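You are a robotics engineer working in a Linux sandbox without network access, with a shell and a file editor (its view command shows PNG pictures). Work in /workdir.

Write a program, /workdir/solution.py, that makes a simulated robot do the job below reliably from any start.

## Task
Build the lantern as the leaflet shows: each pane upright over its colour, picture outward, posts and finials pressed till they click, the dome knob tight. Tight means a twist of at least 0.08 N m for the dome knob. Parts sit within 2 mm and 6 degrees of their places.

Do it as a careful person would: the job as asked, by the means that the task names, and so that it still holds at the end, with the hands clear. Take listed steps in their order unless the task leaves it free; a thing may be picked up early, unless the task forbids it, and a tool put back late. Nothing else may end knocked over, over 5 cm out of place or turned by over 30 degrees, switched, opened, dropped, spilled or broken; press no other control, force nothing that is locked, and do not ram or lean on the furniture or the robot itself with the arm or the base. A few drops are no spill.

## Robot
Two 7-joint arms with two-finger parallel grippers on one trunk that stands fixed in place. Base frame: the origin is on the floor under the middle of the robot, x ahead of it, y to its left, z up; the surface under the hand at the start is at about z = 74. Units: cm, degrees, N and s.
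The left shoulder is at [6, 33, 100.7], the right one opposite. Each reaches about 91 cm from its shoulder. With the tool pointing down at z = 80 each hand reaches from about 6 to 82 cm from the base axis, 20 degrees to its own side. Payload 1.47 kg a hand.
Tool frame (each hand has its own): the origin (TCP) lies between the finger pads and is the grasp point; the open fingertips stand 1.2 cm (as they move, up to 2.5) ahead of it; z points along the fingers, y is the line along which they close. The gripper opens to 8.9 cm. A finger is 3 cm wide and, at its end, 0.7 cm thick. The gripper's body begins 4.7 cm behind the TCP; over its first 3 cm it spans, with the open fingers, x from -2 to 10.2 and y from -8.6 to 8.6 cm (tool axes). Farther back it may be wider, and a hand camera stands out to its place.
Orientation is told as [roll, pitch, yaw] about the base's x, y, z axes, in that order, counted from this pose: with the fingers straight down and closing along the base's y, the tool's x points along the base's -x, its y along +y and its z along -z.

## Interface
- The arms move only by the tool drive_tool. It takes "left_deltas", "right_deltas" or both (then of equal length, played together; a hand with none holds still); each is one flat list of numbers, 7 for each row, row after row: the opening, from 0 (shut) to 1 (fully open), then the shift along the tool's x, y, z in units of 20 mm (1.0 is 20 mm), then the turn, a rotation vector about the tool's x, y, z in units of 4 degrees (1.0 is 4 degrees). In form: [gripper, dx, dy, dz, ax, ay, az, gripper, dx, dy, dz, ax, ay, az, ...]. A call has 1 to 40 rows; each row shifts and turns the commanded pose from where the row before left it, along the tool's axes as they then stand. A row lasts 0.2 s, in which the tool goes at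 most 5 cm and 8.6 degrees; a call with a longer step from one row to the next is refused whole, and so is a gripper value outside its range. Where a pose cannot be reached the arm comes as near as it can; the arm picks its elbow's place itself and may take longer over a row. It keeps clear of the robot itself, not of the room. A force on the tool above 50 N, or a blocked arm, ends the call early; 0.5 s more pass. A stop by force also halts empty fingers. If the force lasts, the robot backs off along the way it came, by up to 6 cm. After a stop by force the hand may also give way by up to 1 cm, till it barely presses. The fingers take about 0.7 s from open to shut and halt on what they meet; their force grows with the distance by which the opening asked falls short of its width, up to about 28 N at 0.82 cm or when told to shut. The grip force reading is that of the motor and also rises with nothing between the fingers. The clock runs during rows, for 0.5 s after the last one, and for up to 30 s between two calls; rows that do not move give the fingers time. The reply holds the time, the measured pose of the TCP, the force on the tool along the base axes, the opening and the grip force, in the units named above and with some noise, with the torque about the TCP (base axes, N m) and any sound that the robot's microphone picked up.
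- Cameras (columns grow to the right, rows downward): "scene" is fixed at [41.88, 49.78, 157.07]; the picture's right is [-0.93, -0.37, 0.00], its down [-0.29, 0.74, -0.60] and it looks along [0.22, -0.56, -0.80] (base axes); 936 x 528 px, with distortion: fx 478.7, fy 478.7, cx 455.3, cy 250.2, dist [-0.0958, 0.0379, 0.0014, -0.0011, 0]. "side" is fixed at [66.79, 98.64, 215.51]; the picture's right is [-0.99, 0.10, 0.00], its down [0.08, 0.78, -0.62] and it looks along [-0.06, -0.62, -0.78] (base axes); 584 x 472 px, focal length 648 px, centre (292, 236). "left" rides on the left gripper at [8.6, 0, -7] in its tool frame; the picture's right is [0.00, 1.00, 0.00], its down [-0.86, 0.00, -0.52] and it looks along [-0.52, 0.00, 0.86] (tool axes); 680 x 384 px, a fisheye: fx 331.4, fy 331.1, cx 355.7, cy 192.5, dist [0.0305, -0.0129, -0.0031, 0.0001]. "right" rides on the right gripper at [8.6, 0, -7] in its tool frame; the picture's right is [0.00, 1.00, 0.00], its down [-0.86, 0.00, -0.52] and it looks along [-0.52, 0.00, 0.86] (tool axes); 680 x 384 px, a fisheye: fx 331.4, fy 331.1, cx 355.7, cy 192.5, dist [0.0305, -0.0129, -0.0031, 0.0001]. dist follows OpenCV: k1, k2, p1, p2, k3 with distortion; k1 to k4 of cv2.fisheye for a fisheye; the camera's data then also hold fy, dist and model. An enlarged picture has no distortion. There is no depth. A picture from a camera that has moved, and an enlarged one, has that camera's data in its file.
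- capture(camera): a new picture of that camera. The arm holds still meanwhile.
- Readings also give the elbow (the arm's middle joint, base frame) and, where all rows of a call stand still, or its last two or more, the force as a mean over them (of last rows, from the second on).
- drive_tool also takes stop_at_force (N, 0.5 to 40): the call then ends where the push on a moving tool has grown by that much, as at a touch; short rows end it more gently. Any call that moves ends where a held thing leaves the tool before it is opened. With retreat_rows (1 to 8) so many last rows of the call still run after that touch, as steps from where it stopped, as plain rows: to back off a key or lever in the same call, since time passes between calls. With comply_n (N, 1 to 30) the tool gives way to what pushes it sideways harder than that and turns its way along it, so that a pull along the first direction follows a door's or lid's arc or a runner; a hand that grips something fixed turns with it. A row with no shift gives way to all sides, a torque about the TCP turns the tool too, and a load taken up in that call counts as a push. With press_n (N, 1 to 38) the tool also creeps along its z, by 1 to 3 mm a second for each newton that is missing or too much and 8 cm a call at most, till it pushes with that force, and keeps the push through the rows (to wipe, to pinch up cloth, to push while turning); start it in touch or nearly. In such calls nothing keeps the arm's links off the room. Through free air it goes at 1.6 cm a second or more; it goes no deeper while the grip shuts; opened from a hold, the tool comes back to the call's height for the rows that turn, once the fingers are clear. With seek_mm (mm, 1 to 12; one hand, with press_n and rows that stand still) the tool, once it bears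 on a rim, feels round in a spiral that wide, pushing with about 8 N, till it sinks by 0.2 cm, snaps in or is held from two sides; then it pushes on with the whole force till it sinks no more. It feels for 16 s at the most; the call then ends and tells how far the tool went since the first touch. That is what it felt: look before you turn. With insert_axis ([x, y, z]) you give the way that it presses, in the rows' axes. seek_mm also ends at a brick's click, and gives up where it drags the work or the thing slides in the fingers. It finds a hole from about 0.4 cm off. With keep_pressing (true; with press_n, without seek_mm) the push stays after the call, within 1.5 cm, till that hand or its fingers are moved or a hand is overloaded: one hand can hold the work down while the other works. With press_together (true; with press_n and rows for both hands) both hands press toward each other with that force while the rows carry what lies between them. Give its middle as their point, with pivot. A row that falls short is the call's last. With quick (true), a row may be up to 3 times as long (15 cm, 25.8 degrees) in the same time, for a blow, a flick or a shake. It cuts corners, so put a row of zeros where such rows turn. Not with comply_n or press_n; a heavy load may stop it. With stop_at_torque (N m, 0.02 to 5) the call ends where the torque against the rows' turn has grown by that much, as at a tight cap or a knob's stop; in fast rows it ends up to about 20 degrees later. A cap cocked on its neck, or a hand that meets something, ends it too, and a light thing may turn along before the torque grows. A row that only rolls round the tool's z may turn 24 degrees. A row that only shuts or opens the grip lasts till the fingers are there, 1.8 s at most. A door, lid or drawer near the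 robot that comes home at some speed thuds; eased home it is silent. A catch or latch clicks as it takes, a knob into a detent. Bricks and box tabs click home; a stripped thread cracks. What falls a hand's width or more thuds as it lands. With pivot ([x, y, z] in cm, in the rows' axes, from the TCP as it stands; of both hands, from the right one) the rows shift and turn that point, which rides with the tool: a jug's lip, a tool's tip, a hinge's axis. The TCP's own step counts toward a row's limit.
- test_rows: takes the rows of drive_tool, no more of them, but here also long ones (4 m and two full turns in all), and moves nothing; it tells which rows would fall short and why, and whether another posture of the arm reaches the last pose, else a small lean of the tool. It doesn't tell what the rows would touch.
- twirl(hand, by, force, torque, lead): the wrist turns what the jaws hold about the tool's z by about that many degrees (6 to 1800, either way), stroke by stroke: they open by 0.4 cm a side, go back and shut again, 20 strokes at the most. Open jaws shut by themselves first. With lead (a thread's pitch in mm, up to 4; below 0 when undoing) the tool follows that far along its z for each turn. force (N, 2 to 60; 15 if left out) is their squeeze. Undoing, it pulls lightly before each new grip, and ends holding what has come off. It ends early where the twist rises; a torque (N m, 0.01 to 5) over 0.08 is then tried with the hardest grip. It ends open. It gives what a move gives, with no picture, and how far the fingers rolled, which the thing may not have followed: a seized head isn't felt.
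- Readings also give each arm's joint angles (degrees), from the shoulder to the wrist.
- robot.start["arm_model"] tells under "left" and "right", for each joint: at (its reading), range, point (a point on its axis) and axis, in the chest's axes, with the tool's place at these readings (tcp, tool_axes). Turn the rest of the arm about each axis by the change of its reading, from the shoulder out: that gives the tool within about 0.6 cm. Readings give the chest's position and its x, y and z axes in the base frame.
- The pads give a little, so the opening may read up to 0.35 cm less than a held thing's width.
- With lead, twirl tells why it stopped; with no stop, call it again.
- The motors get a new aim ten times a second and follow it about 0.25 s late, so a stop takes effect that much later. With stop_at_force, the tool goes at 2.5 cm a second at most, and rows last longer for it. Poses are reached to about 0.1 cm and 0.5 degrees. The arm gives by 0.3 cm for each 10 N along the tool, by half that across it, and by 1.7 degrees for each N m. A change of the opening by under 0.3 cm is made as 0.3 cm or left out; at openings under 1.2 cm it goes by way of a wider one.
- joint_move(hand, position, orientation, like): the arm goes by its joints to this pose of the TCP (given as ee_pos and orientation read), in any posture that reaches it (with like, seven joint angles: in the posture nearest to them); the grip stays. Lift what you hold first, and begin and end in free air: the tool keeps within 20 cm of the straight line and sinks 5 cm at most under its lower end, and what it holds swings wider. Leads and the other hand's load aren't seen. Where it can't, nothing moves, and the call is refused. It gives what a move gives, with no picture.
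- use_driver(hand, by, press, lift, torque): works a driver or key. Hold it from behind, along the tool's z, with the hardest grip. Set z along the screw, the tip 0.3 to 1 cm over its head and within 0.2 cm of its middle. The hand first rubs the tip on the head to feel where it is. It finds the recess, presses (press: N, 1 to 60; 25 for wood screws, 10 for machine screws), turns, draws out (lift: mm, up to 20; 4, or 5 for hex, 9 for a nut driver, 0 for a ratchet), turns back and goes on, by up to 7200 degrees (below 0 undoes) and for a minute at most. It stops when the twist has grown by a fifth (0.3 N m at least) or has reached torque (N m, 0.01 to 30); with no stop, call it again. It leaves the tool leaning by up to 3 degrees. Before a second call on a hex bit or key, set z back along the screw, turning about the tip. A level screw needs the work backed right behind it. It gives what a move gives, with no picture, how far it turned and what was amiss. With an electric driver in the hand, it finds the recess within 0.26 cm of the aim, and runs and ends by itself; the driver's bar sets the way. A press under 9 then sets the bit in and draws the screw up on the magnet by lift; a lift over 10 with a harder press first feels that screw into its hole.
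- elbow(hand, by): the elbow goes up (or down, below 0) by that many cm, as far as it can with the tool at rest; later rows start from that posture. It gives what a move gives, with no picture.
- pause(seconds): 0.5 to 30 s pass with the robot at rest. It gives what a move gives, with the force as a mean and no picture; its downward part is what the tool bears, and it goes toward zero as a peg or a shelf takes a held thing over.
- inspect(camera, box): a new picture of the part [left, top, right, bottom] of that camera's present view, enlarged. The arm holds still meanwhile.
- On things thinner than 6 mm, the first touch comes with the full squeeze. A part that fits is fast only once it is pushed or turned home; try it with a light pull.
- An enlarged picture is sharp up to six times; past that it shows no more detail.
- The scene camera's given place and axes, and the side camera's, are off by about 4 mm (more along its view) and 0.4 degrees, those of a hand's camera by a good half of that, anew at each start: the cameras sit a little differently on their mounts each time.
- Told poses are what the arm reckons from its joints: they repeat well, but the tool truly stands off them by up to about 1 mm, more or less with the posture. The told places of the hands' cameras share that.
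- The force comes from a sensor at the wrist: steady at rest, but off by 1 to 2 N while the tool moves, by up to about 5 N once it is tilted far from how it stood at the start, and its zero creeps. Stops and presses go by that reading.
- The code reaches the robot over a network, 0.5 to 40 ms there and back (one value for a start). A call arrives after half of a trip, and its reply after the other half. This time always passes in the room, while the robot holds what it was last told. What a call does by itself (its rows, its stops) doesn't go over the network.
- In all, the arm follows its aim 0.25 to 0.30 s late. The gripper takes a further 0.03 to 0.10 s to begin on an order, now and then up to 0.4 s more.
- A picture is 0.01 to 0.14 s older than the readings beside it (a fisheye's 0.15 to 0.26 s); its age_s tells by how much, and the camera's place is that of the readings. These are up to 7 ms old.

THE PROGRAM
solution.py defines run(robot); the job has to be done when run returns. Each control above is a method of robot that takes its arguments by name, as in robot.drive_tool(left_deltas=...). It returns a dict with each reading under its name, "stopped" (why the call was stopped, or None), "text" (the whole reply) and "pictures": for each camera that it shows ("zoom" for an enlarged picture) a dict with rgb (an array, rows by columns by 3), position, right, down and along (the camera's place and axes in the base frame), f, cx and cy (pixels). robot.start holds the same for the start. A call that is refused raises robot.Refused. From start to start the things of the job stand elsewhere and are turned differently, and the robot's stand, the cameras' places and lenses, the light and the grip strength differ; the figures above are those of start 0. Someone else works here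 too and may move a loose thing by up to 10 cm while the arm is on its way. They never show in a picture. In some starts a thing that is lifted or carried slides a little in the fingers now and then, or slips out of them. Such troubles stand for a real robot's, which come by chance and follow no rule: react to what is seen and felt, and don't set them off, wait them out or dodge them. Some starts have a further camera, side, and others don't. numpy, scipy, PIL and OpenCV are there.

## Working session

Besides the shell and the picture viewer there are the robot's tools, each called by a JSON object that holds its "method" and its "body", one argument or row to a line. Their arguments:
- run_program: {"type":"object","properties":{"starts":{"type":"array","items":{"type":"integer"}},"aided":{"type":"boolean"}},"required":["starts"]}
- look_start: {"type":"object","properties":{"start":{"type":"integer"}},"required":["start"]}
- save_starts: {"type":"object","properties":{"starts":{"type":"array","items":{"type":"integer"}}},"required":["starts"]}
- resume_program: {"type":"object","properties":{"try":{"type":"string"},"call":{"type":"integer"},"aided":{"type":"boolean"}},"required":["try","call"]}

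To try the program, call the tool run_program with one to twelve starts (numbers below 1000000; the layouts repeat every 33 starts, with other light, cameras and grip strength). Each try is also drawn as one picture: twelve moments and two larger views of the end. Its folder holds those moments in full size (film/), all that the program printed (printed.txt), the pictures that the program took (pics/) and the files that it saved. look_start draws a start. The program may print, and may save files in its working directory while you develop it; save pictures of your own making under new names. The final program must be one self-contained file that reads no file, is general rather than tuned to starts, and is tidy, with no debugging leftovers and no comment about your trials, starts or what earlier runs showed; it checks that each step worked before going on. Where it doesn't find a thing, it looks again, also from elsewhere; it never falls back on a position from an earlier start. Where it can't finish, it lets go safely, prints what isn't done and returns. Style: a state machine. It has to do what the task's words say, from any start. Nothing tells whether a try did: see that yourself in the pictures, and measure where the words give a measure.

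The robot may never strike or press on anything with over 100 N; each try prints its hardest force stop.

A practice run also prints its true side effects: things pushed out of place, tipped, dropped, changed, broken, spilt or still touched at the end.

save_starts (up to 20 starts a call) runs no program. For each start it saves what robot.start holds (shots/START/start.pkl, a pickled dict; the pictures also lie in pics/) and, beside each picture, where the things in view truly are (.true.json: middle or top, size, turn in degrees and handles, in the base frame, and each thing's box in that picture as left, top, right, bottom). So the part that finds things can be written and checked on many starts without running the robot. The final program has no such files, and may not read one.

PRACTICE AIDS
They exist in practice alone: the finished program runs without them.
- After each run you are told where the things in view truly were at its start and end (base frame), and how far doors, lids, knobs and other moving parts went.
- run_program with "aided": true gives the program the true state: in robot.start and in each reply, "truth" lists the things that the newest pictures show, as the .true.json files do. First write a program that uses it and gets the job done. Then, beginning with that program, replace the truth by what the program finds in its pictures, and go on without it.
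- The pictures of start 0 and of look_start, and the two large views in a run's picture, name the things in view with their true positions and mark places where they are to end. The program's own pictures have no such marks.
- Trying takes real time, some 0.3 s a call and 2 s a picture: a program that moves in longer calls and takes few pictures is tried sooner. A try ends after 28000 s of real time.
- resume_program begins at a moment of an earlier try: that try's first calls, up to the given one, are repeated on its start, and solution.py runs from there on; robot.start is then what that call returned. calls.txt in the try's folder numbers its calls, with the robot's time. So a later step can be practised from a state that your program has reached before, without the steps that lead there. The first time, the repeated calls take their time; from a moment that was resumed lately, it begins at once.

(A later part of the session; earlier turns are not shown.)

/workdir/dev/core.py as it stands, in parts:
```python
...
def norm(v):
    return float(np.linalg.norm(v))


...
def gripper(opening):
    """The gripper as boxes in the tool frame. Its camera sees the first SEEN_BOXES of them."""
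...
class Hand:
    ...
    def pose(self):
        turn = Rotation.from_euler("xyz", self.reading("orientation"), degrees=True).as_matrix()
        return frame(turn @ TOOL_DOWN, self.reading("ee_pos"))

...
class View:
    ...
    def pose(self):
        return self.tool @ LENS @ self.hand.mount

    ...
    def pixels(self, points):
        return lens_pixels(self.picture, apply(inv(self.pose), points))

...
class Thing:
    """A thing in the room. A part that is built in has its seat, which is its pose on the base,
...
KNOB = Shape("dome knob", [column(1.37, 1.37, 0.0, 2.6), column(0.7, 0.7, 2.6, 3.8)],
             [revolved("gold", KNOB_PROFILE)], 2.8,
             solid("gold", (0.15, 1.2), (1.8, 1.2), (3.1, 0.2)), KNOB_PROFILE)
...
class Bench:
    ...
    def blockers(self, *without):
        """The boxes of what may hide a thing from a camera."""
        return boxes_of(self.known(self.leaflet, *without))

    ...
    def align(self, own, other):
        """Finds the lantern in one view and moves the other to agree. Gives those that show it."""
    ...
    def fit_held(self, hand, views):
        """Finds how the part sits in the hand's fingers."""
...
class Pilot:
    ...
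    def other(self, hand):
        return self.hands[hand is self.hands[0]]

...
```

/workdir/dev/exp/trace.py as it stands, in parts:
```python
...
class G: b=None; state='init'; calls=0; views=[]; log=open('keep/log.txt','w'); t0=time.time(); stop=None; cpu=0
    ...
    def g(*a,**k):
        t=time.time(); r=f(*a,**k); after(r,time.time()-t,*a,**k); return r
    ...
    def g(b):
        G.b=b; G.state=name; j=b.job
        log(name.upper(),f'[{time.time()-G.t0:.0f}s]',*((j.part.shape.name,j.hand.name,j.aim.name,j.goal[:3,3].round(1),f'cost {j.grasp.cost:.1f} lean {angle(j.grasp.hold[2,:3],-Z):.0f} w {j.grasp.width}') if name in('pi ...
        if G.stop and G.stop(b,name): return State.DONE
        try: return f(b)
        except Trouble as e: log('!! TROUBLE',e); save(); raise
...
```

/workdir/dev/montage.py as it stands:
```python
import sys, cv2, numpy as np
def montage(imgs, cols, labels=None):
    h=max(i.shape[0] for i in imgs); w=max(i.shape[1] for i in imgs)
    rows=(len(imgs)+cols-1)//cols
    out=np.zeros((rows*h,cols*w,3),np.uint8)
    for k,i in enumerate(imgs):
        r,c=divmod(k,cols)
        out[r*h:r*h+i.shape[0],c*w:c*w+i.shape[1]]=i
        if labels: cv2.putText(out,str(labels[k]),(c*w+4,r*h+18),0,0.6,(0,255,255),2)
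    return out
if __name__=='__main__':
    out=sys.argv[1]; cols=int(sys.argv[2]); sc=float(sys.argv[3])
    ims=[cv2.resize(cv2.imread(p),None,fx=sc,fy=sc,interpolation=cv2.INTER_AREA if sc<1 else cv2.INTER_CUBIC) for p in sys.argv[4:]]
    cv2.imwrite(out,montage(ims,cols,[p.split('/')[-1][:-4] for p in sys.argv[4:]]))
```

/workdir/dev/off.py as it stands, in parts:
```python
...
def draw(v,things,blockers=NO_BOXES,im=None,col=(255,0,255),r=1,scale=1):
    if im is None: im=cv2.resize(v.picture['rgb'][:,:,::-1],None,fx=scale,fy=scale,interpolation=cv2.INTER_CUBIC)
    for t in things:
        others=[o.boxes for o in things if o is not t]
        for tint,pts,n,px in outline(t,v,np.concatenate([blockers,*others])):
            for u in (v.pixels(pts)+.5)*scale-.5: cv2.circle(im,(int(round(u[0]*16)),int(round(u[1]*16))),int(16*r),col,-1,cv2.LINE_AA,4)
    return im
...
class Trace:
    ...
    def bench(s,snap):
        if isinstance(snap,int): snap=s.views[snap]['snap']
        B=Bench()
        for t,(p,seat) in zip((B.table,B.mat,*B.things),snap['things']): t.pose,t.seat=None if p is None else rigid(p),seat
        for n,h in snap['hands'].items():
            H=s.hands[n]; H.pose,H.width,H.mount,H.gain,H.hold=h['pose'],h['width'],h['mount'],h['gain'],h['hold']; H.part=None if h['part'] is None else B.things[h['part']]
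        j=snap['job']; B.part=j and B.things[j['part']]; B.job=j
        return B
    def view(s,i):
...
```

```bash
cd /workdir; for s in 645 648; do echo == $s; sed -n '/ SCREW /,/TROUBLE/p' runs/037_start$s/keep/log.txt | grep -v "follow\|HOLD" | cut -c1-150; done
```

```text
== 645
1100 1778.5 SCREW [2554s]
1102 1783.1    fly right True 9s [48.9 -3.8 99.6] lean 0 cam -60 [-24.  18.  66. 102. -17.  72. 106.] slack 14.7
1103 1783.1    view 140 right f=609
1103 1783.1    fit roof x1 support 0.73 [-0.07  0.   -0.04] [ 0.1 -0.2  0. ]
1106 1848.2    twirl 950.0 [48.94, -3.88, 93.91] [0.5, -1.3, 0.2] 4.16
1107 1908.3    twirl 910.0 [48.96, -3.96, 93.77] [0.5, -0.7, 0.0] 4.16
1108 1942.7    stopped twirl the twist at the wrist rose to the torque asked for
1108 1942.7    twirl 283.0 [49.05, -3.94, 93.67] [0.5, -1.2, 0.3] 4.16
1111 1950.9    fly right True 12s [ 33.  -34.3 113.1] lean 24 cam -118 [-11. -46.  -8. 131.  18.  89. 101.] slack 27.0
1113 1953.5 CHOOSE [2981s]
1113 1953.5 CHECK [2981s]
1113 1953.5    fly left False 0s [49.   4.4 98.3] lean 20 cam 90 [118. -79. -99. 136.   7.  17. -10.] slack 20.4
1113 1953.5    fly left False 0s [40.8 -3.8 98.3] lean 20 cam 180 [118. -79. -99. 136.   7.  17. -10.] slack 22.5
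1113 1953.5    fly left False 0s [ 49.    9.1 102.1] lean 20 cam 90 [118. -79. -99. 136.   7.  17. -10.] slack 20.1
1113 1953.5    fly left False 0s [ 36.1  -3.8 102.1] lean 20 cam 180 [118. -79. -99. 136.   7.  17. -10.] slack 22.7
1113 1953.5    fly left False 0s [41.9 -7.9 98.3] lean 20 cam -150 [118. -79. -99. 136.   7.  17. -10.] slack 14.7
1113 1953.5    fly left False 0s [53.1  3.3 98.3] lean 20 cam 60 [118. -79. -99. 136.   7.  17. -10.] slack 12.2
1113 1953.5    fly left False 0s [44.9  3.3 98.3] lean 20 cam 120 [118. -79. -99. 136.   7.  17. -10.] slack 26.2
1113 1953.5    fly left False 0s [41.9  0.3 98.3] lean 20 cam 150 [118. -79. -99. 136.   7.  17. -10.] slack 27.0
1113 1953.5    fly left False 0s [ 37.8 -10.3 102.1] lean 20 cam -150 [118. -79. -99. 136.   7.  17. -10.] slack 12.9
1113 1953.5    fly left False 0s [ 52.8  -3.8 100.4] lean 0 cam -0 [118. -79. -99. 136.   7.  17. -10.] slack 7.5
1113 1953.5    fly left False 0s [56.1  0.3 98.3] lean 20 cam 30 [118. -79. -99. 136.   7.  17. -10.] slack 4.1
1113 1953.5    fly left False 0s [ 49.    0.  100.4] lean 0 cam 90 [118. -79. -99. 136.   7.  17. -10.] slack 12.3
1113 1953.5    fly left False 0s [ 49.   -7.7 100.4] lean 0 cam -90 [118. -79. -99. 136.   7.  17. -10.] slack 7.8
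1113 1953.5    fly left False 0s [ 45.1  -3.8 100.4] lean 0 cam 180 [118. -79. -99. 136.   7.  17. -10.] slack 12.7
1113 1953.5    fly left False 0s [ 55.4   7.3 102.1] lean 20 cam 60 [118. -79. -99. 136.   7.  17. -10.] slack 9.8
1113 1953.5    fly left False 0s [ 44.9 -10.9  98.3] lean 20 cam -120 [118. -79. -99. 136.   7.  17. -10.] slack 6.3
1113 1953.5    fly left False 0s [ 42.5   7.3 102.1] lean 20 cam 120 [118. -79. -99. 136.   7.  17. -10.] slack 27.6
1113 1953.5    fly left False 0s [ 48.1  -3.3 100.9] lean 20 cam -30 [118. -79. -99. 136.   7.  17. -10.] slack 19.6
1113 1953.5    fly left False 0s [ 50.9  -0.5 100.4] lean 0 cam 60 [118. -79. -99. 136.   7.  17. -10.] slack 10.7
1113 1953.5    fly left False 0s [ 37.8   2.6 102.1] lean 20 cam 150 [118. -79. -99. 136.   7.  17. -10.] slack 28.7
1113 1953.5    fly left False 0s [ 52.3  -5.7 100.4] lean 0 cam -30 [118. -79. -99. 136.   7.  17. -10.] slack 6.7
1113 1953.5    fly left False 0s [ 52.3  -1.9 100.4] lean 0 cam 30 [118. -79. -99. 136.   7.  17. -10.] slack 8.9
1113 1953.5    fly left False 0s [ 47.1  -7.2 100.4] lean 0 cam -120 [118. -79. -99. 136.   7.  17. -10.] slack 9.4
1113 1953.5    fly left False 0s [ 50.9  -7.2 100.4] lean 0 cam -60 [118. -79. -99. 136.   7.  17. -10.] slack 6.9
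1113 1953.5    fly left False 0s [ 49.   -2.8 100.9] lean 20 cam -90 [118. -79. -99. 136.   7.  17. -10.] slack 16.2
1113 1953.5    fly left False 0s [ 48.5  -3.  100.9] lean 20 cam -60 [118. -79. -99. 136.   7.  17. -10.] slack 19.2
1113 1953.5    fly left False 0s [ 48.   -3.8 100.9] lean 20 cam -0 [118. -79. -99. 136.   7.  17. -10.] slack 17.3
1113 1953.5    fly left False 0s [ 48.1  -4.3 100.9] lean 20 cam 30 [118. -79. -99. 136.   7.  17. -10.] slack 13.0
1113 1953.5    fly left False 0s [ 49.5  -3.  100.9] lean 20 cam -120 [118. -79. -99. 136.   7.  17. -10.] slack 11.5
1113 1953.5    fly left False 0s [ 45.7  -5.7 100.4] lean 0 cam -150 [118. -79. -99. 136.   7.  17. -10.] slack 11.2
1113 1953.5    fly left False 0s [ 49.1  -3.9 106.8] lean 20 cam -30 [118. -79. -99. 136.   7.  17. -10.] slack 15.6
1113 1953.5    fly left False 0s [ 49.    3.1 105.6] lean 0 cam 90 [118. -79. -99. 136.   7.  17. -10.] slack 11.3
1113 1953.5    fly left False 0s [ 49.1  -4.  106.8] lean 20 cam -60 [118. -79. -99. 136.   7.  17. -10.] slack 15.3
1113 1953.5    fly left False 0s [ 42.   -3.8 105.6] lean 0 cam 180 [118. -79. -99. 136.   7.  17. -10.] slack 11.9
1113 1953.5    fly left False 0s [ 49.2  -3.8 106.8] lean 20 cam -0 [118. -79. -99. 136.   7.  17. -10.] slack 13.7
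1113 1953.5    fly left False 0s [ 48.9  -4.  106.8] lean 20 cam -120 [118. -79. -99. 136.   7.  17. -10.] slack 8.7
1113 1953.5    fly left False 0s [ 49.   -4.  106.8] lean 20 cam -90 [118. -79. -99. 136.   7.  17. -10.] slack 12.7
1113 1953.5    fly left False 0s [ 49.1  -3.7 106.8] lean 20 cam 30 [118. -79. -99. 136.   7.  17. -10.] slack 10.0
1113 1953.5    fly left False 0s [ 45.7  -1.9 100.4] lean 0 cam 150 [118. -79. -99. 136.   7.  17. -10.] slack 13.5
1113 1953.5    fly left False 0s [ 48.5  -4.7 100.9] lean 20 cam 60 [118. -79. -99. 136.   7.  17. -10.] slack 8.0
1113 1953.5    fly left False 0s [ 52.5   2.2 105.6] lean 0 cam 60 [118. -79. -99. 136.   7.  17. -10.] slack 8.4
1113 1953.5    fly left False 0s [ 49.  -10.8 105.6] lean 0 cam -90 [118. -79. -99. 136.   7.  17. -10.] slack 3.5
1113 1953.5    fly left False 0s [ 49.8  -3.3 100.9] lean 20 cam -150 [118. -79. -99. 136.   7.  17. -10.] slack 6.6
1113 1953.5    fly left False 0s [ 55.9  -3.8 105.6] lean 0 cam -0 [118. -79. -99. 136.   7.  17. -10.] slack 2.9
1113 1953.5    fly left False 0s [ 45.5  -9.8 105.6] lean 0 cam -120 [118. -79. -99. 136.   7.  17. -10.] slack 6.2
1113 1953.5    fly left False 0s [ 47.1  -0.5 100.4] lean 0 cam 120 [118. -79. -99. 136.   7.  17. -10.] slack 13.3
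1113 1953.5    fly left False 0s [ 55.   -0.4 105.6] lean 0 cam 30 [118. -79. -99. 136.   7.  17. -10.] slack 5.4
1113 1953.5    fly left False 0s [ 43.   -7.3 105.6] lean 0 cam -150 [118. -79. -99. 136.   7.  17. -10.] slack 9.3
1113 1953.5    fly left False 0s [ 42.5 -15.  102.1] lean 20 cam -120 [118. -79. -99. 136.   7.  17. -10.] slack 2.8
1113 1953.5    fly left False 0s [ 49.1  -3.7 106.8] lean 20 cam 60 [118. -79. -99. 136.   7.  17. -10.] slack 5.7
1113 1953.5    fly left False 0s [ 55.   -7.3 105.6] lean 0 cam -30 [118. -79. -99. 136.   7.  17. -10.] slack 1.7
1113 1953.5    fly left False 0s [ 43.   -0.4 105.6] lean 0 cam 150 [118. -79. -99. 136.   7.  17. -10.] slack 13.4
1113 1953.5    fly left False 0s [ 52.5  -9.8 105.6] lean 0 cam -60 [118. -79. -99. 136.   7.  17. -10.] slack 1.9
1113 1953.5    fly left False 0s [ 48.8  -3.9 106.8] lean 20 cam -150 [118. -79. -99. 136.   7.  17. -10.] slack 4.4
1113 1953.5    fly left False 0s [ 45.5   2.2 105.6] lean 0 cam 120 [118. -79. -99. 136.   7.  17. -10.] slack 13.1
1113 1953.5    fly left False 0s [ 50.   -3.8 100.9] lean 20 cam 180 [118. -79. -99. 136.   7.  17. -10.] slack 2.7
1113 1953.5    fly left False 0s [ 49.   -4.8 100.9] lean 20 cam 90 [118. -79. -99. 136.   7.  17. -10.] slack 3.7
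1113 1953.5    fly left False 0s [ 49.   -3.6 106.8] lean 20 cam 90 [118. -79. -99. 136.   7.  17. -10.] slack 1.8
1113 1953.5 !! TROUBLE the roof is not in its place
== 648
1059 1664.7 SCREW [2408s]
1061 1669.3    fly right True 12s [59.1 -8.8 99.8] lean 0 cam -60 [ 8. 22. 22. 84. -8. 75. 90.] slack 8.9
1062 1669.3    view 142 right f=633
1062 1669.3    fit roof x1 support 0.80 [-0.04  0.06 -0.01] [ 0.2 -0.1 -0.2]
1065 1736.0    twirl 970.0 [59.03, -8.99, 93.81] [-0.2, 1.0, 1.9] 4.2
1066 1796.1    twirl 900.0 [59.17, -8.94, 93.58] [-0.2, 0.9, 1.6] 4.16
1067 1830.4    stopped twirl the twist at the wrist rose to the torque asked for
1067 1830.4    twirl 268.0 [59.18, -8.95, 93.56] [0.0, 0.8, 1.4] 4.16
1070 1838.9    fly right True 13s [ 39.  -39.8 113.3] lean 26 cam -123 [-12. -32. -13. 123.  19.  84.  99.] slack 23.4
1071 1840.1    short left [ 0.03 -0.03  0.31] [  9.  37.   6. 103.  90.  68. -49.] [ 0.8 -1.3  2.8] t: 1840.1 left_ee_pos: [59.15, -2.35, 89.09] left_
1074 1843.7 CHOOSE [2871s]
1074 1843.7 CHECK [2871s]
1074 1843.7    fly left False 0s [59.2 -0.6 98.2] lean 20 cam 90 [  9.  34.   6. 104.  90.  69. -47.] slack 10.0
1074 1843.7    fly left False 0s [51.  -8.8 98.2] lean 20 cam 180 [  9.  34.   6. 104.  90.  69. -47.] slack 13.2
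1074 1843.7    fly left False 0s [ 59.2   4.1 102. ] lean 20 cam 90 [  9.  34.   6. 104.  90.  69. -47.] slack 10.2
1074 1843.7    fly left False 0s [ 46.3  -8.8 102. ] lean 20 cam 180 [  9.  34.   6. 104.  90.  69. -47.] slack 14.3
1074 1843.7    fly left False 0s [ 52.1 -12.9  98.2] lean 20 cam -150 [  9.  34.   6. 104.  90.  69. -47.] slack 5.5
1074 1843.7    fly left False 0s [55.1 -1.7 98.2] lean 20 cam 120 [  9.  34.   6. 104.  90.  69. -47.] slack 16.0
1074 1843.7    fly left False 0s [52.1 -4.7 98.2] lean 20 cam 150 [  9.  34.   6. 104.  90.  69. -47.] slack 17.2
1074 1843.7    fly left False 0s [ 48.  -15.2 102. ] lean 20 cam -150 [  9.  34.   6. 104.  90.  69. -47.] slack 4.5
1074 1843.7    fly left False 0s [63.3 -1.7 98.2] lean 20 cam 60 [  9.  34.   6. 104.  90.  69. -47.] slack 1.6
1074 1843.7    fly left False 0s [ 52.7   2.4 102. ] lean 20 cam 120 [  9.  34.   6. 104.  90.  69. -47.] slack 18.0
1074 1843.7    fly left False 0s [ 58.3  -8.3 100.8] lean 20 cam -30 [  9.  34.   6. 104.  90.  69. -47.] slack 9.6
1074 1843.7    fly left False 0s [ 48.   -2.4 102. ] lean 20 cam 150 [  9.  34.   6. 104.  90.  69. -47.] slack 19.7
1074 1843.7    fly left False 0s [ 58.7  -8.  100.8] lean 20 cam -60 [  9.  34.   6. 104.  90.  69. -47.] slack 9.0
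1074 1843.7    fly left False 0s [ 58.2  -8.8 100.8] lean 20 cam -0 [  9.  34.   6. 104.  90.  69. -47.] slack 7.6
1074 1843.7    fly left False 0s [ 59.3  -8.9 106.7] lean 20 cam -30 [  9.  34.   6. 104.  90.  69. -47.] slack 6.1
1074 1843.7    fly left False 0s [ 59.2  -5.  100.3] lean 0 cam 90 [  9.  34.   6. 104.  90.  69. -47.] slack 2.2
1074 1843.7    fly left False 0s [ 59.2  -7.8 100.8] lean 20 cam -90 [  9.  34.   6. 104.  90.  69. -47.] slack 5.9
1074 1843.7    fly left False 0s [ 55.3  -8.8 100.3] lean 0 cam 180 [  9.  34.   6. 104.  90.  69. -47.] slack 2.8
1074 1843.7    fly left False 0s [ 59.3  -9.  106.7] lean 20 cam -60 [  9.  34.   6. 104.  90.  69. -47.] slack 5.6
1074 1843.7    fly left False 0s [ 58.3  -9.3 100.8] lean 20 cam 30 [  9.  34.   6. 104.  90.  69. -47.] slack 3.4
1074 1843.7    fly left False 0s [ 52.2  -8.8 105.5] lean 0 cam 180 [  9.  34.   6. 104.  90.  69. -47.] slack 2.7
1074 1843.7    fly left False 0s [ 59.3  -8.8 106.7] lean 20 cam -0 [  9.  34.   6. 104.  90.  69. -47.] slack 4.4
1074 1843.7    fly left False 0s [ 59.2  -1.9 105.5] lean 0 cam 90 [  9.  34.   6. 104.  90.  69. -47.] slack 1.6
1074 1843.7    fly left False 0s [ 59.2  -9.  106.7] lean 20 cam -90 [  9.  34.   6. 104.  90.  69. -47.] slack 2.9
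1074 1843.7    fly left False 0s [ 55.8  -6.9 100.3] lean 0 cam 150 [  9.  34.   6. 104.  90.  69. -47.] slack 3.6
1074 1843.7    fly left False 0s [ 57.2  -5.5 100.3] lean 0 cam 120 [  9.  34.   6. 104.  90.  69. -47.] slack 3.4
1074 1843.7    fly left False 0s [ 53.2  -5.3 105.5] lean 0 cam 150 [  9.  34.   6. 104.  90.  69. -47.] slack 4.1
1074 1843.7    fly left False 0s [ 55.7  -2.8 105.5] lean 0 cam 120 [  9.  34.   6. 104.  90.  69. -47.] slack 3.7
1074 1843.7 !! TROUBLE the roof is not in its place
```

```bash
cd /workdir; for d in runs/037_start* runs/035_start*; do echo -n "${d#runs/} "; awk '/PICK .*dome knob .* JOIN/{s=$0; sub(/.*cost/,"cost",s); f=""; k=""} /fit dome knob x2/&&s{k=k" "substr($0,index($0,"support")+8,26)} /feel /&&s{f=f" |"substr($0,index($0,"feel")+4,46)} /VERIFY/&&s{n=split(k,a,"]"); print substr(s,1,17), f, a[2]"]"; s=""}' $d/keep/log.txt; done | cut -c1-220; cat dev/pic.py | head -40; ls runs/037_start635/pics | sed -n '275,292p'
```

```text
037_start635 cost 0.0 lean 0 w  | 0.55 left -0.06 z 94.58 force [0.1 0.1 0.3] a | 0.93 left 0.66 z 94.31 force [-1.  -0.3  4. ]  [ 0.58 [-0.29 -0.02  0.32]
037_start637 cost 4.3 lean 30   | 0.55 left 0.02 z 94.77 force [ 0. -0. -0.] as | 0.95 left 0.78 z 94.60 force [ 0.  -1.7  5.2]  [ 0.58 [-0.19 -0.07  0.17]
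037_start638 cost 0.0 lean 0 w  | 0.55 left 0.04 z 94.47 force [0.5 0.5 1.8] as | 0.99 left 0.73 z 94.21 force [-1.3 -0.2  6.8]  [ 0.69 [ 0.08 -0.05  0.  ]
037_start640 cost 0.0 lean 0 w  | 0.55 left -0.14 z 94.20 force [0.5 1.1 1.9] a | 0.76 left 0.76 z 94.20 force [0.2 1.4 4.7] as  [0.  0.62 [-0.22  0.01  0.28]
037_start641 cost 0.0 lean 0 w  | 0.55 left -0.03 z 94.60 force [0.  0.1 0.1] a | 0.92 left 0.44 z 94.12 force [1.2 1.  4.5] as  [ 0.65 [-0.19 -0.01  0.31]
037_start643 cost 0.0 lean 0 w  | 0.55 left -0.08 z 94.43 force [-0.1  0.   0.1 | 0.89 left 0.54 z 94.08 force [-1.3 -0.5  5.2]  [ 0.67 [ 0.06 -0.04 -0.03]
037_start644 cost 0.0 lean 0 w  | 0.55 left 0.04 z 94.64 force [-0.2  0.4  0.2] | 1.00 left 0.68 z 94.32 force [-1.8 -0.8  4.6]  [ 0.64 [-0.31 -0.03  0.36]
037_start645 cost 0.0 lean 0 w  | 0.55 left 0.03 z 94.64 force [-0.1 -0.1  0.1] | 0.99 left 0.47 z 94.12 force [-1.5 -0.8  4.4]  [ 0.61 [-0.24 -0.02  0.35]
037_start646 cost 0.0 lean 0 w  | 0.55 left -0.02 z 94.46 force [0.  0.1 0. ] a | 0.94 left 0.45 z 93.97 force [-1.1  0.5  4.5]  [ 0.64 [-0.23 -0.06  0.27]
037_start648 cost 0.0 lean 0 w  | 0.55 left 0.02 z 94.65 force [0.2 0.1 0.1] as | 1.07 left 0.77 z 94.35 force [-1.1 -0.5  4. ]  [ 0.67 [ 0.03  0.02 -0.13]
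037_start649 cost 0.0 lean 0 w  | 0.55 left -0.07 z 94.51 force [ 0.  -0.   0.1 | 0.91 left 0.74 z 94.34 force [-0.8 -0.   4.4]  [ 0.64 [-0.33 -0.01  0.39]
037_start650 cost 0.0 lean 0 w  | 0.55 left -0.06 z 94.26 force [ 0.4  0.  -0.2 | 0.85 left 0.73 z 94.14 force [-0.8 -0.7  6.4]  [ 0.67 [ 0.03 -0.06  0.01]
035_start613 cost 1.2 lean 10   | 0.55 left -0.18 z 94.37 force [-0.8  0.1  1.4 | 0.75 left 0.74 z 94.36 force [-0.5 -0.4  4.5]  [ 0.59 [-0.21  0.02  0.18]
035_start620 cost 1.2 lean 10   | 0.55 left 0.04 z 94.66 force [-1.  -0.5  1.7] | 0.97 left 0.71 z 94.40 force [-0.8 -0.2  4.6]  [ 0.58 [-0.13 -0.01  0.15]
035_start624 cost 0.0 lean 0 w  | 0.55 left 0.02 z 94.56 force [-0.2 -0.   0.1] | 0.98 left 0.58 z 94.16 force [0.4 1.2 4.7] as  [ 0.66 [-0.22 -0.02  0.3 ]
035_start625 cost 0.0 lean 0 w  | 0.55 left 0.03 z 94.42 force [0.4 0.3 3.1] as | 1.03 left 0.77 z 94.16 force [1.3 0.4 5.4] as  [-0. 0.65 [-0.16  0.05  0.18]
035_start626 cost 0.0 lean 0 w  | 0.55 left 0.02 z 94.54 force [0.1 0.3 1.4] as | 1.00 left 0.72 z 94.26 force [-1.3 -0.3  5.4]  [ 0.61 [-0.28 -0.05  0.39]
035_start627 cost 0.0 lean 0 w  | 0.55 left 0.01 z 94.51 force [-0.1  0.1 -0. ] | 0.98 left 0.57 z 94.10 force [0.3 0.7 4.5] as  [ 0.61 [-0.2  -0.08  0.3 ]
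035_start628 cost 0.0 lean 0 w  | 0.55 left -0.08 z 94.46 force [-0.   0.1 -0.  | 0.88 left 0.68 z 94.26 force [-1.6  0.5  4.7]  [ 0.65 [-0.12 -0.09  0.06]
035_start629 cost 1.2 lean 10   | 0.55 left 0.02 z 94.69 force [-0.3 -0.1  1.3] | 1.03 left 0.98 z 94.64 force [-2.1  0.2  4.7]  [ 0.60 [-0.06 -0.06  0.01]
035_start630 cost 0.0 lean 0 w  | 0.55 left 0.03 z 94.63 force [0.1 0.1 0.1] as | 0.98 left 0.75 z 94.40 force [-1.4 -1.6  5.2]  [ 0.65 [-0.29 -0.01  0.25]
035_start631 cost 0.0 lean 0 w  | 0.55 left -0.18 z 94.23 force [ 1.6 -0.8  0.  | 0.75 left 0.72 z 94.20 force [0.6 0.8 5.8] as  [ 0.66 [ 0.05 -0.05 -0.01]
035_start632 cost 0.0 lean 0 w  | 0.55 left 0.04 z 94.49 force [0.5 0.4 1.7] as | 1.02 left 0.74 z 94.21 force [-0.6 -1.   6.5]  [ 0.65 [-0.26 -0.02  0.33]
035_start633 cost 1.2 lean 10   | 0.55 left -0.16 z 94.33 force [-0.3  1.6  0.6 | 0.78 left 0.74 z 94.29 force [-0.9  0.3  5.3]  [ 0.64 [-0.15  0.01  0.12]
import json, cv2, numpy as np
def load(path):
    path=path[:-4] if path.endswith('.png') else path
    d=json.load(open(path+'.json'))
    for k in ('position','right','down','along','dist'):
        if k in d: d[k]=np.array(d[k],float)
    d['rgb']=cv2.imread(path+'.png')[:,:,::-1].copy()
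    return d
def proj(p,P):
    M=np.array([p['right'],p['down'],p['along']]); q=(np.asarray(P,float)-p['position'])@M.T
    if p.get('model')=='fisheye':
        r=np.hypot(q[...,0],q[...,1])+1e-12; th=np.arctan2(r,q[...,2]); k=p['dist']
        td=th*(1+k[0]*th**2+k[1]*th**4+k[2]*th**6+k[3]*th**8)
        x,y=q[...,0]*td/r,q[...,1]*td/r
    else:
        x,y=q[...,0]/q[...,2],q[...,1]/q[...,2]
        if 'dist' in p:
            k1,k2,p1,p2,k3=p['dist']; r2=x*x+y*y; s=1+k1*r2+k2*r2*r2+k3*r2**3
            x,y=x*s+2*p1*x*y+p2*(r2+2*x*x), y*s+p1*(r2+2*y*y)+2*p2*x*y
    return np.stack([p['cx']+p['f']*x,p['cy']+p.get('fy',p['f'])*y],-1)
def ortho(p,c,z,half,ppc,grid=1.0):
    n=int(2*half*ppc); a=(np.arange(n)+0.5)/ppc-half
    X,Y=np.meshgrid(c[0]+a,c[1]+a,indexing='ij')
    uv=proj(p,np.stack([X,Y,np.full_like(X,z)],-1)).astype(np.float32)
    im=cv2.remap(p['rgb'][:,:,::-1],uv[...,0],uv[...,1],cv2.INTER_LINEAR)
    if grid:
        for g in np.arange(-int(half/grid),int(half/grid)+1)*grid:
            k=int((g+half)*ppc)
            if 0<=k<n: im[k,::4]=(255,255,0); im[::4,k]=(255,255,0)
    return im
624_zoom.json
624_zoom.png
625_zoom.json
625_zoom.png
627_zoom.json
627_zoom.png
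628_zoom.json
628_zoom.png
656_zoom.json
656_zoom.png
670_zoom.json
670_zoom.png
680_zoom.json
680_zoom.png
681_zoom.json
681_zoom.png
683_zoom.json
683_zoom.png
```

```bash
cd /workdir; for d in runs/037_start*; do echo -n "${d#runs/} "; sed -n '/ STEADY /,/ SCREW /p' $d/keep/log.txt | grep "fly.*lean 78\|SWING\|feel\|short" | cut -c12-130 | tr '\n' ' '; echo; done; sed -n '/TROUBLE the roof is not/,/SURVEY/p' runs/037_start64[58]/keep/log.txt | cut -c1-150
```

```text
037_start635 
037_start637     fly right True 8s [ 49.1 -11.4  90.5] lean 78 cam -1 [-76.  77.  80. 137.   6.  29. -12.] slack 29.3     feel 1.60 left 1.45 z 89.08 force [-0.1 -0.3  2.2] aside [-0.01  0.  ] calls 2 
037_start638     SWING right [-15. -48.  -0. 133.  24.  87. 107.] [ 33.6 -30.2 113.6]     fly left True 5s [59.   8.3 90.7] lean 78 cam -1 [-10.  34.  14. 107.  78.  74. -48.] slack 18.8     feel 1.60 left 1.25 z 89.06 force [-0.5  0.3  2.3] aside [0.02 0.02] calls 4 
037_start640     fly left True 6s [64.2  8.3 90.6] lean 78 cam 1 [  1.  40.   1.  96.  83.  78. -44.] slack 14.5     feel 1.60 left 1.23 z 89.06 force [-0.3  0.3  2.5] aside [0.   0.03] calls 4 
037_start641     fly right True 5s [54.  -1.5 90.5] lean 78 cam -0 [-138.  -31.  145.  118.  102.   88.  -52.] slack 23.7     feel 1.60 left 1.37 z 89.04 force [-1.  -0.8  3.9] aside [ 0.01 -0.03] calls 3 
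037_start643     fly right True 5s [54.1 -6.5 90.5] lean 78 cam 0 [-145.  -30.  146.  119.   96.   91.  -53.] slack 24.0     feel 1.60 left 1.40 z 89.06 force [-0.9 -0.5  3.7] aside [0.04 0.02] calls 3 
037_start644     fly left True 6s [64.   3.3 90.5] lean 78 cam 0 [ -1.  41.  11.  95.  82.  71. -44.] slack 14.1     feel 1.60 left 1.43 z 89.08 force [-0.6  0.4  3.7] aside [0.02 0.  ] calls 3 
037_start645     fly left True 5s [48.8  8.5 90.6] lean 78 cam 0 [ 108.  -78. -100.  138.    6.   25.  -10.] slack 29.5     feel 1.60 left 1.36 z 89.09 force [-0.1  0.   3.6] aside [0.03 0.  ] calls 3 
037_start646     fly right True 7s [ 64.  -11.2  90.5] lean 78 cam 0 [ -4.  40.   3.  94.  79.  81. -44.] slack 14.1     feel 1.60 left 1.43 z 89.04 force [-1.3 -1.   4. ] aside [0.01 0.  ] calls 3 
037_start648     SWING right [-15. -48.   0. 133.  24.  87. 107.] [ 33.6 -30.1 113.6]     fly left True 5s [59.1  3.6 90.8] lean 78 cam -0 [  5.  33.   3. 107.  87.  75. -49.] slack 18.8     feel 1.60 left 1.16 z 89.09 force [-0.7  0.5  4.5] aside [0.02 0.01] calls 5 
037_start649     fly right True 5s [ 49.4 -11.2  90.5] lean 78 cam 2 [-126.  -38.  118.  127.   98.  111.  -58.] slack 27.9     feel 1.60 left 1.43 z 89.05 force [-1.  -0.2  4.8] aside [0.01 0.02] calls 3 
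037_start650     SWING right [-15. -48.  -0. 133.  24.  87. 107.] [ 33.6 -30.2 113.7]     fly left True 6s [63.7  3.3 90.5] lean 78 cam 0 [-26.  50.  45.  97.  61.  54. -38.] slack 14.3     feel 1.60 left 1.34 z 89.01 force [-0.6  0.6  4.1] aside [ 0.01 -0.03] calls 4 
1113 1953.5 !! TROUBLE the roof is not in its place
1113 1953.5 RECOVER [2982s]
1123 1966.2    follow right 5 rows top 113 [ 32.7 -38.1 113.4] [-11. -42. -14. 128.  17.  92.  95.]
1123 1966.2    fly right True 2s [ 32.7 -38.1 113.4] lean 26 cam -115 [-11. -42. -14. 128.  17.  92.  95.] slack 25.6
1125 1971.9    follow left 21 rows top 113 [ 32.7  30.4 113.4] [ 21. -53. -21. 134.   6.  83. 122.]
1125 1971.9    fly left True 4s [ 32.7  30.4 113.4] lean 26 cam 115 [ 21. -53. -21. 134.   6.  83. 122.] slack 28.0
1125 1971.9 SURVEY [3003s]
1074 1843.7 !! TROUBLE the roof is not in its place
1074 1843.7 RECOVER [2871s]
1080 1851.1    short left [ 0.05 -0.23  0.3 ] [  9.  34.   7. 104.  90.  69. -46.] [-0.1 -0.3  0.2] t: 1851.1 left_ee_pos: [59.11, -2.37, 92.01] left_
1084 1856.2    follow right 5 rows top 114 [ 38.7 -43.5 113.7] [-12. -29. -18. 119.  19.  87.  92.]
1084 1856.2    fly right True 2s [ 38.7 -43.5 113.7] lean 28 cam -121 [-12. -29. -18. 119.  19.  87.  92.] slack 21.7
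1086 1861.9    follow left 22 rows top 114 [ 38.7  25.8 113.7] [-14. -40.   6. 129.  30.  81. 110.]
1086 1861.9    fly left True 4s [ 38.7  25.8 113.7] lean 28 cam 121 [-14. -40.   6. 129.  30.  81. 110.] slack 26.7
1086 1861.9 SURVEY [2894s]
```

```bash
cd /workdir; cat dev/off.py; cat dev/src/40_fit.py
```

```text
"""offline helpers"""
import sys,pickle,json,glob,time; sys.path.insert(0,'/workdir/dev')
from core import *
from montage import montage
np.set_printoptions(precision=3,suppress=True,linewidth=200)
class FH:
    def __init__(s,name,pose,mount=None,opening=8.9): s.name=name; s.side=1 if name=='left' else -1; s.pose=pose; s.mount=np.eye(4) if mount is None else mount; s.width=opening; s.gain=np.ones(3); s.part=None
def loadkeep(path):
    d=pickle.load(open(path,'rb')); hands={}; out=[]
    for v in d['views']:
        if v['hand']:
            h=hands.setdefault(v['hand'],FH(v['hand'],v['tool'],v['mount'])); h.pose=v['tool']; h.width=v.get('opening') or 0.0
            if v.get('gain') is not None: h.gain=v['gain']
            w=View(v['data'],h); w.tag=v.get('tag'); w.rgb=v['data']['rgb']; w.width=h.width; out.append(w)
    d['hands']=hands
    return out,d
def draw(v,things,blockers=NO_BOXES,im=None,col=(255,0,255),r=1,scale=1):
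    if im is None: im=cv2.resize(v.picture['rgb'][:,:,::-1],None,fx=scale,fy=scale,interpolation=cv2.INTER_CUBIC)
    for t in things:
        others=[o.boxes for o in things if o is not t]
        for tint,pts,n,px in outline(t,v,np.concatenate([blockers,*others])):
            for u in (v.pixels(pts)+.5)*scale-.5: cv2.circle(im,(int(round(u[0]*16)),int(round(u[1]*16))),int(16*r),col,-1,cv2.LINE_AA,4)
    return im
def delta(a,b):
    e=inv(a)@b; return np.r_[e[:3,3],spin_of(e[:3,:3])]
def orth(v,O,e1,e2,a,b,ppc,grid=0.5):
    A=np.arange(a[0],a[1],1/ppc)+0.5/ppc; B=np.arange(b[0],b[1],1/ppc)+0.5/ppc
    G=np.asarray(O,float)+A[None,:,None]*e1+B[:,None,None]*e2
    px=v.pixels(G); im=sample(v.picture['rgb'],px)[:,:,::-1].copy(); im[~v.shows(px,0)]=0
    for g in np.arange(np.ceil(a[0]/grid)*grid,a[1],grid): im[::3,min(im.shape[1]-1,int((g-a[0])*ppc))]=(255,255,0) if abs(g)>1e-6 else (255,0,255)
    for g in np.arange(np.ceil(b[0]/grid)*grid,b[1],grid): im[min(im.shape[0]-1,int((g-b[0])*ppc)),::3]=(255,255,0) if abs(g)>1e-6 else (255,0,255)
    return im
class Trace:
    def __init__(s,folder):
        s.folder=folder; d=pickle.load(open(f'{folder}/keep/trace.pkl','rb')); s.views=d['views']; s.last=d['last']; s.index={}
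        for f in sorted(glob.glob(f'{folder}/pics/*.json')):
            if f.endswith('.true.json'): continue
            j=json.load(open(f)); s.index.setdefault(s.key(j),[]).append(f[:-5]+'.png')
        s.hands={n:FH(n,np.eye(4)) for n in('left','right')}
    def key(s,j): return (j['f'],j['cx'],j['cy'],j.get('age_s'),*np.round(j['position'],2))
    def bench(s,snap):
        if isinstance(snap,int): snap=s.views[snap]['snap']
        B=Bench()
        for t,(p,seat) in zip((B.table,B.mat,*B.things),snap['things']): t.pose,t.seat=None if p is None else rigid(p),seat
        for n,h in snap['hands'].items():
            H=s.hands[n]; H.pose,H.width,H.mount,H.gain,H.hold=h['pose'],h['width'],h['mount'],h['gain'],h['hold']; H.part=None if h['part'] is None else B.things[h['part']]
        j=snap['job']; B.part=j and B.things[j['part']]; B.job=j
        return B
    def view(s,i):
        v=s.views[i]; h=v['snap']['hands'][v['hand']]; H=s.hands[v['hand']]; keep=H.pose,H.width,H.part
        H.pose,H.width=h['pose'],h['width']; H.part=None if h['part'] is None else Thing(Bench().things[h['part']].shape,h['pose']@h['hold'])
        pic={**v['data'],'rgb':cv2.imread(s.index[s.key(v['data'])][0])[:,:,::-1].copy()}
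        if 'model' not in pic:
            j=v['snap']['job']; focal=v.get('focal') or FINEST*norm(apply(h['pose'],LENS[:3,3])-apply(v['snap']['things'][2+j['part']][0],(0,0,1))) if j else 1e9
            pic=reduced(pic,focal)
        w=View(pic,H); H.pose,H.width,H.part=keep
        return w

def spy(out):
    """records the supports of refine calls"""
    import core
    if not hasattr(core,'_refine'): core._refine=core.refine
    def r(things,views,*a,**k):
        x=core._refine(things,views,*a,**k); out.append((things[0].shape.name,len(views),round(x,2))); return x
    core.refine=r
def joins(T): return [i for i,v in enumerate(T.views[:-1]) if v['snap']['state']=='join' and v['hand']==v['snap']['job']['hand'] and T.views[i+1]['hand']!=v['hand']]
def replay_join(T,i):
    B=T.bench(i); own,other=T.view(i),T.view(i+1); h=own.hand; other.fingers=h.pose@gripper(h.width); before=B.part.pose; out=[]; spy(out)
    try: B.fit_held(h,B.align(own,other))
    except Trouble as e: out.append(str(e))
    return B,own,other,before,out
def fitsize(im,n=680): return cv2.resize(im,(n,int(n*im.shape[0]/im.shape[1])))
def overlay(v,th,B,n=680,r=1):
    return draw(v,th,B.blockers(*th),r=r,scale=n/v.picture['rgb'].shape[1])


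# ---------------------------------------------------------------------------------------------
# Fitting models to pictures
# ---------------------------------------------------------------------------------------------

def outline(thing, view, blockers):
    """For each tint, the points of the thing's outline that the view shows, with their normals."""
    fingers = grown(view.fingers, 0.08)
    own = grown(thing.boxes, 0.004) if thing.shape.profile is None else NO_BOXES
    for tint in {tint for tint, _ in thing.shape.edges}:
        samples = np.concatenate([part for name, part in thing.shape.edges if name == tint])
        points, one, other, inward = (samples @ thing.pose[:3, :3].T).swapaxes(0, 1)
        points = points + thing.pose[:3, 3]
        rays = points - view.eye
        first, second = (one * rays).sum(1, keepdims=True), (other * rays).sum(1, keepdims=True)
        normals = unit(np.abs(second) * one + np.abs(first) * other)
        pixel = np.linalg.norm(rays, axis=1) / view.picture["f"]
        room = -(inward * normals).sum(1) / pixel
        keep = np.flatnonzero(((first * second)[:, 0] < 0) & (room > 1.5))
        keep = keep[view.shows(view.pixels(points[keep]), 4)
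                    & ~hidden(view.eye, points[keep], fingers)
                    & ~hidden(view.eye, points[keep] - 0.2 * unit(rays[keep]), blockers)
                    & ~hidden(view.eye, points[keep], own, inside=False)]
        if len(keep):
            yield tint, points[keep], normals[keep], pixel[keep]


def edges_near(view, tint, points, normals, pixel, reach):
    """The three likeliest edges across the outline at each point: offsets in pixels, and scores."""
    steps = np.arange(-reach - 4, reach + 5)
    pixels = view.pixels(points[:, None] + (normals * pixel[:, None])[:, None] * steps[:, None])
    colours = sample(view.map("colour"), pixels)
    change = (np.linalg.norm(colours[:, 2:] - colours[:, :-2], axis=-1)
              / (colours[:, 1:-1].max(-1) + 0.2))
    before, here, after = change[:, 2:-4], change[:, 3:-3], change[:, 4:-2]
    scores = (here > before) * (here >= after) * here ** 2 / (here ** 2 + 0.07 ** 2)
    if tint:
        amount = sample(view.map(tint), pixels)
        inner, outer = np.maximum(amount[:, :-8], amount[:, 2:-6]), amount[:, 8:]
        scores *= (0.3 + 0.7 * inner) * (1 - 0.6 * outer)
    else:
        scores *= 0.7
    offsets = steps[4:-4] + 0.5 * (after - before) / np.maximum(2 * here - before - after, 1e-6)
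    best = np.argsort(-scores * np.exp(-0.5 * (steps[4:-4] / reach) ** 2), axis=1)[:, :3]
    return np.take_along_axis(offsets, best, 1), np.take_along_axis(scores, best, 1)


def measure(things, views, blockers, pivot, sigma):
    """Edges near the things' outlines, and how the outlines move with the unknowns of refine."""
    found = []
    for view, thing in itertools.product(views, things):
        others = np.concatenate([blockers, *(one.boxes for one in things if one is not thing)])
        for tint, points, normals, pixel in outline(thing, view, others):
            columns = []
            for place, sign in ((pivot, 1), (view.pose, -1)):
                arms, ways = apply(inv(place), points), sign * normals @ place[:3, :3]
                columns += [ways, np.radians(np.cross(arms, ways))]
            slopes = np.column_stack([np.hstack(columns) / pixel[:, None], np.ones(len(points))])
            reach = int(np.clip(2.5 * np.linalg.norm(slopes * sigma, axis=1).max(), 4, 120))
            found.append((slopes, *edges_near(view, tint, points, normals, pixel, reach)))
    return [np.concatenate(part) for part in zip(*found)]


def agreement(slopes, offsets, scores, changes, blur):
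    """How well each point of the outline lies on an edge, for each of the changes."""
    misses = (changes @ slopes.T)[..., None] - offsets
    return scores * np.exp(-0.5 * (misses / blur) ** 2)


def refine(things, views, blockers, pivot, sigma, mount=np.zeros(6), rounds=3):
    """Moves the things as one body until their outlines lie on edges of the pictures.

    The unknowns are a shift and a turn in the pivot's axes, with the spreads sigma; a correction
    of the camera's mount, with the spreads mount; and a swelling of the outline by blur. Tells
    what share of the outline lies on edges of the right tint in the end.
    """
    sigma = np.r_[sigma, mount, 0.6] + 1e-6
    total, support = np.zeros(13), 0.0
    for narrow in (1.0, 0.25, 0.08)[:rounds]:
        found = measure(things, views, blockers, pivot, sigma * narrow)
        if not found or len(found[0]) < 12:
            return 0.0
        slopes, offsets, scores = found
        spread = np.linalg.norm(slopes * sigma * narrow, axis=1, keepdims=True)
        draws = np.random.default_rng(0).normal(size=(1500, 13))
        few = slice(None, None, 1 + len(slopes) // 150)
        fits = agreement(slopes[few], offsets[few], scores[few], draws * sigma * narrow,
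                         0.3 * spread[few] + 1.0).max(-1).mean(-1)
        odds = fits - 0.01 * ((draws * narrow + total / sigma) ** 2).sum(1)
        change = draws[np.argmax(odds)] * sigma * narrow
        for share in (0.3, 0.3, 0.2, 0.2, 0.1, 0.1, 0.05, 0.0, 0.0):
            blur = share * spread + 1.2
            weights = agreement(slopes, offsets, scores, change, blur)
            weights *= scores / (weights.sum(1, keepdims=True) + 0.15) / blur ** 2
            weights *= min(1.0, 120 * len(views) / len(slopes))
            matrix = (slopes.T * weights.sum(1)) @ slopes + np.diag(sigma ** -2)
            pull = slopes.T @ (weights * offsets).sum(1) - total / sigma ** 2
            change = np.linalg.solve(matrix, pull)
        support = agreement(slopes, offsets, scores, change, 1.5).max(-1).mean()
        total[:12] += change[:12]
        motion = nudged(pivot, change[:6]) @ inv(pivot)
        for thing in things:
            thing.pose = rigid(motion @ thing.pose)
        pivot = moved(pivot, pivot[:3, :3] @ change[:3])
        views[0].hand.mount = nudged(views[0].hand.mount, change[6:12])
    return float(support)
```

```bash
cd /workdir; cat dev/src/20_view.py
```

```text
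# ---------------------------------------------------------------------------------------------
# Pictures
# ---------------------------------------------------------------------------------------------

FINEST = 36  # pixels per cm; the models are no truer than that
MAT_COLOUR = np.array([0.79, 1.0, 0.83])
CREAM = np.array([0.355, 0.34, 0.305])

# How much a pixel has of each tint, from its channels as shares of the brightest one.
TINTS = {
    "gold": lambda r, g, b, light: ramp(np.minimum(r, g) - b - 0.35 * abs(r - g), 0.18, 0.28),
    "yellow": lambda r, g, b, light: ramp(np.minimum(r, g) - b, 0.1, 0.2) * ramp(g, 0.66, 0.76),
    "red": lambda r, g, b, light: ramp(r - g - 1.5 * np.maximum(g - b, 0), 0.22, 0.38),
    "blue": lambda r, g, b, light: ramp(b - r, 0.15, 0.3) * ramp(b - g, 0.0, 0.1),
    "green": lambda r, g, b, light: ramp(g - r, 0.25, 0.36) * ramp(g - b, 0.0, 0.1),
    "wood": lambda r, g, b, light: ramp(r - b, 0.08, 0.16) * ramp(r - g, 0.36, 0.26),
    "mat": lambda r, g, b, light: ramp(g - r, 0.03, 0.1) * ramp(g - b, 0.0, 0.05),
    "pale": lambda r, g, b, light: (ramp(np.ptp([r, g, b], 0), 0.3, 0.2) * ramp(g - r, 0.1, 0.04)
                                    * ramp(light, 0.15, 0.25)),
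    "white": lambda r, g, b, light: ramp(np.ptp([r, g, b], 0), 0.15, 0.07) * ramp(light, 0.25, 0.4),
}


class View:
    """A picture by a hand's camera. The camera's pose is corrected by the hand's mount."""

    def __init__(self, picture, hand):
        self.picture, self.hand, self.tool = picture, hand, hand.pose
        self.fingers = self.tool @ gripper(hand.width)[:SEEN_BOXES]
        self.load = hand.part.boxes if hand.part else NO_BOXES
        self.maps = {}

    @property
    def pose(self):
        return self.tool @ LENS @ self.hand.mount

    @property
    def eye(self):
        return self.pose[:3, 3]

    def map(self, name):
        """The picture in balanced colours ("colour"), or how much of a tint each pixel has."""
        if name == "colour" and name not in self.maps:
            smooth = cv2.GaussianBlur(self.picture["rgb"].astype(np.float32), (0, 0), 0.8)
            gain = self.hand.gain.astype(np.float32)
            self.maps[name] = np.minimum(smooth * gain / 255, gain.min())
        elif name not in self.maps:
            light = self.map("colour").max(-1)
            shares = np.moveaxis(self.map("colour"), -1, 0) / (light + 0.04)
            self.maps[name] = TINTS[name](*shares, light)
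        return self.maps[name]

    def pixels(self, points):
        return lens_pixels(self.picture, apply(inv(self.pose), points))

    def shows(self, pixels, margin):
        size = np.array(self.picture["rgb"].shape[1::-1])
        return ((pixels >= margin) & (pixels <= size - 1 - margin)).all(-1)

    def hues(self, points, blockers):
        """How the colour differs from cream at those of the points that the picture shows."""
        pixels = self.pixels(points)
        colours = sample(self.map("colour"), pixels[None])[0]
        covered = hidden(self.eye, points, np.concatenate([self.fingers, blockers]))
        hues = colours / (colours.sum(1, keepdims=True) + 1e-6) - CREAM
        return hues[self.shows(pixels, 2) & ~covered]

    def painted(self, boxes):
        """An image with the height of the highest box's top wherever the picture shows a box."""
        ring = along_sides([(-1, -1), (1, -1), (1, 1), (-1, 1)], 6)
        faces = [np.insert(ring, axis, side, axis=1) for axis in range(3) for side in (-1, 1)]
        image = np.zeros(self.picture["rgb"].shape[:2], np.float32)
        for one in sorted(boxes[:, None], key=lambda one: heights(one)[1]):
            for face in self.pixels(apply(one[0], faces)):
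                cv2.fillPoly(image, [np.round(face).astype(np.int32)], heights(one)[1])
        return image


def along_sides(corners, count):
    """So many points on each side of a polygon."""
    corners = np.array(corners, float)
    points = np.linspace(corners, np.roll(corners, -1, 0), count, endpoint=False, axis=1)
    return points.reshape(-1, corners.shape[-1])


def lens_pixels(camera, points):
    """Pixel coordinates of points that are given in the camera's own axes."""
    x, y, z = np.moveaxis(points, -1, 0)
    radius = np.hypot(x, y) + 1e-9
    theta = np.arctan2(radius, z)
    if camera.get("model") == "fisheye":
        bent = theta * np.polyval([*camera["dist"][::-1], 1.0], np.minimum(theta, 1.3) ** 2)
    else:
        bent = np.tan(np.minimum(theta, 1.45))
    return np.stack([camera["cx"] + camera["f"] * x * bent / radius,
                     camera["cy"] + camera.get("fy", camera["f"]) * y * bent / radius], -1)


def sample(image, pixels, border=cv2.BORDER_REPLICATE):
    """The image's values at a grid of pixel coordinates."""
    return cv2.remap(image, pixels.astype(np.float32), None, cv2.INTER_LINEAR, borderMode=border)


def white_balance(views):
    """The gains that give the mat its known colour in these pictures of one camera."""
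    pixels = np.concatenate([view.picture["rgb"].reshape(-1, 3) for view in views]).astype(float)
    greenish = pixels[(pixels[:, 1] > 1.07 * pixels[:, [0, 2]].max(1)) & (pixels[:, 1] > 50)]
    if len(greenish) < 1000:
        raise Trouble("the mat is not to be seen")
    colour = np.median(greenish, 0)
    return MAT_COLOUR * colour[1] / colour


def reduced(picture, focal):
    """The picture scaled down to this focal length, if its own is longer."""
    scale = min(1.0, focal / picture["f"])
    rgb = cv2.resize(picture["rgb"], None, fx=scale, fy=scale, interpolation=cv2.INTER_AREA)
    return {"rgb": rgb, "f": picture["f"] * scale,
            **{key: (picture[key] + 0.5) * scale - 0.5 for key in ("cx", "cy")}}


def snap(hand):
    return View(hand.link.call("capture", camera=hand.name)["pictures"][hand.name], hand)


def zoom(hand, points, margin=1.0):
    """An enlarged picture by the hand's camera of the points and so many cm around them."""
    camera = hand.camera
    local = apply(inv(hand.pose @ LENS @ hand.mount), np.reshape(points, (-1, 3)))
    pixels = lens_pixels(camera, local)
    pad = margin * camera["f"] / np.linalg.norm(local, axis=1).min()
    height, width = camera["rgb"].shape[:2]
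    low = np.clip(pixels.min(0) - pad, 0, [width - 40, height - 40])
    high = np.clip(pixels.max(0) + pad, low + 40, [width, height])
    reply = hand.link.call("inspect", camera=hand.name, box=[int(v) for v in (*low, *high)])
    return View(reduced(reply["pictures"]["zoom"], FINEST * local[:, 2].mean()), hand)
```

```bash
cd /workdir; cat > /tmp/k1.py <<'EOF'
import sys; sys.path.insert(0,'/workdir/dev')
from off import *
T=Trace('runs/037_start635'); ims=[]
for i in (140,142):
    B=T.bench(i); own,other=T.view(i),T.view(i+1); h=own.hand; g=T.hands[other.hand.name]
    own.fingers=np.concatenate([own.fingers,g.pose@gripper(g.width)]); other.fingers=np.concatenate([other.fingers,h.pose@gripper(h.width)])
    before=B.part.pose; B.fit_held(h,B.align(own,other))
    for v in (own,other):
        s=3; im=draw(v,[B.part],B.blockers(B.part),scale=s,r=1.2)
        im=draw(v,[Thing(KNOB,before)],B.blockers(B.part),im=im,scale=s,col=(0,255,0),r=1.0)
        c=(v.pixels(B.part.middle)*s).astype(int); r=int(3.6*s*v.picture['f']/norm(v.eye-B.part.middle))
        im=cv2.copyMakeBorder(im,r,r,r,r,cv2.BORDER_CONSTANT)[c[1]:c[1]+2*r,c[0]:c[0]+2*r]; ims.append(cv2.resize(im,(560,560),interpolation=cv2.INTER_AREA))
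cv2.imwrite('/tmp/k1.png',np.vstack([np.hstack(ims[:2]),np.hstack(ims[2:])]))
EOF
python3 /tmp/k1.py
```

```text
(no output)
```

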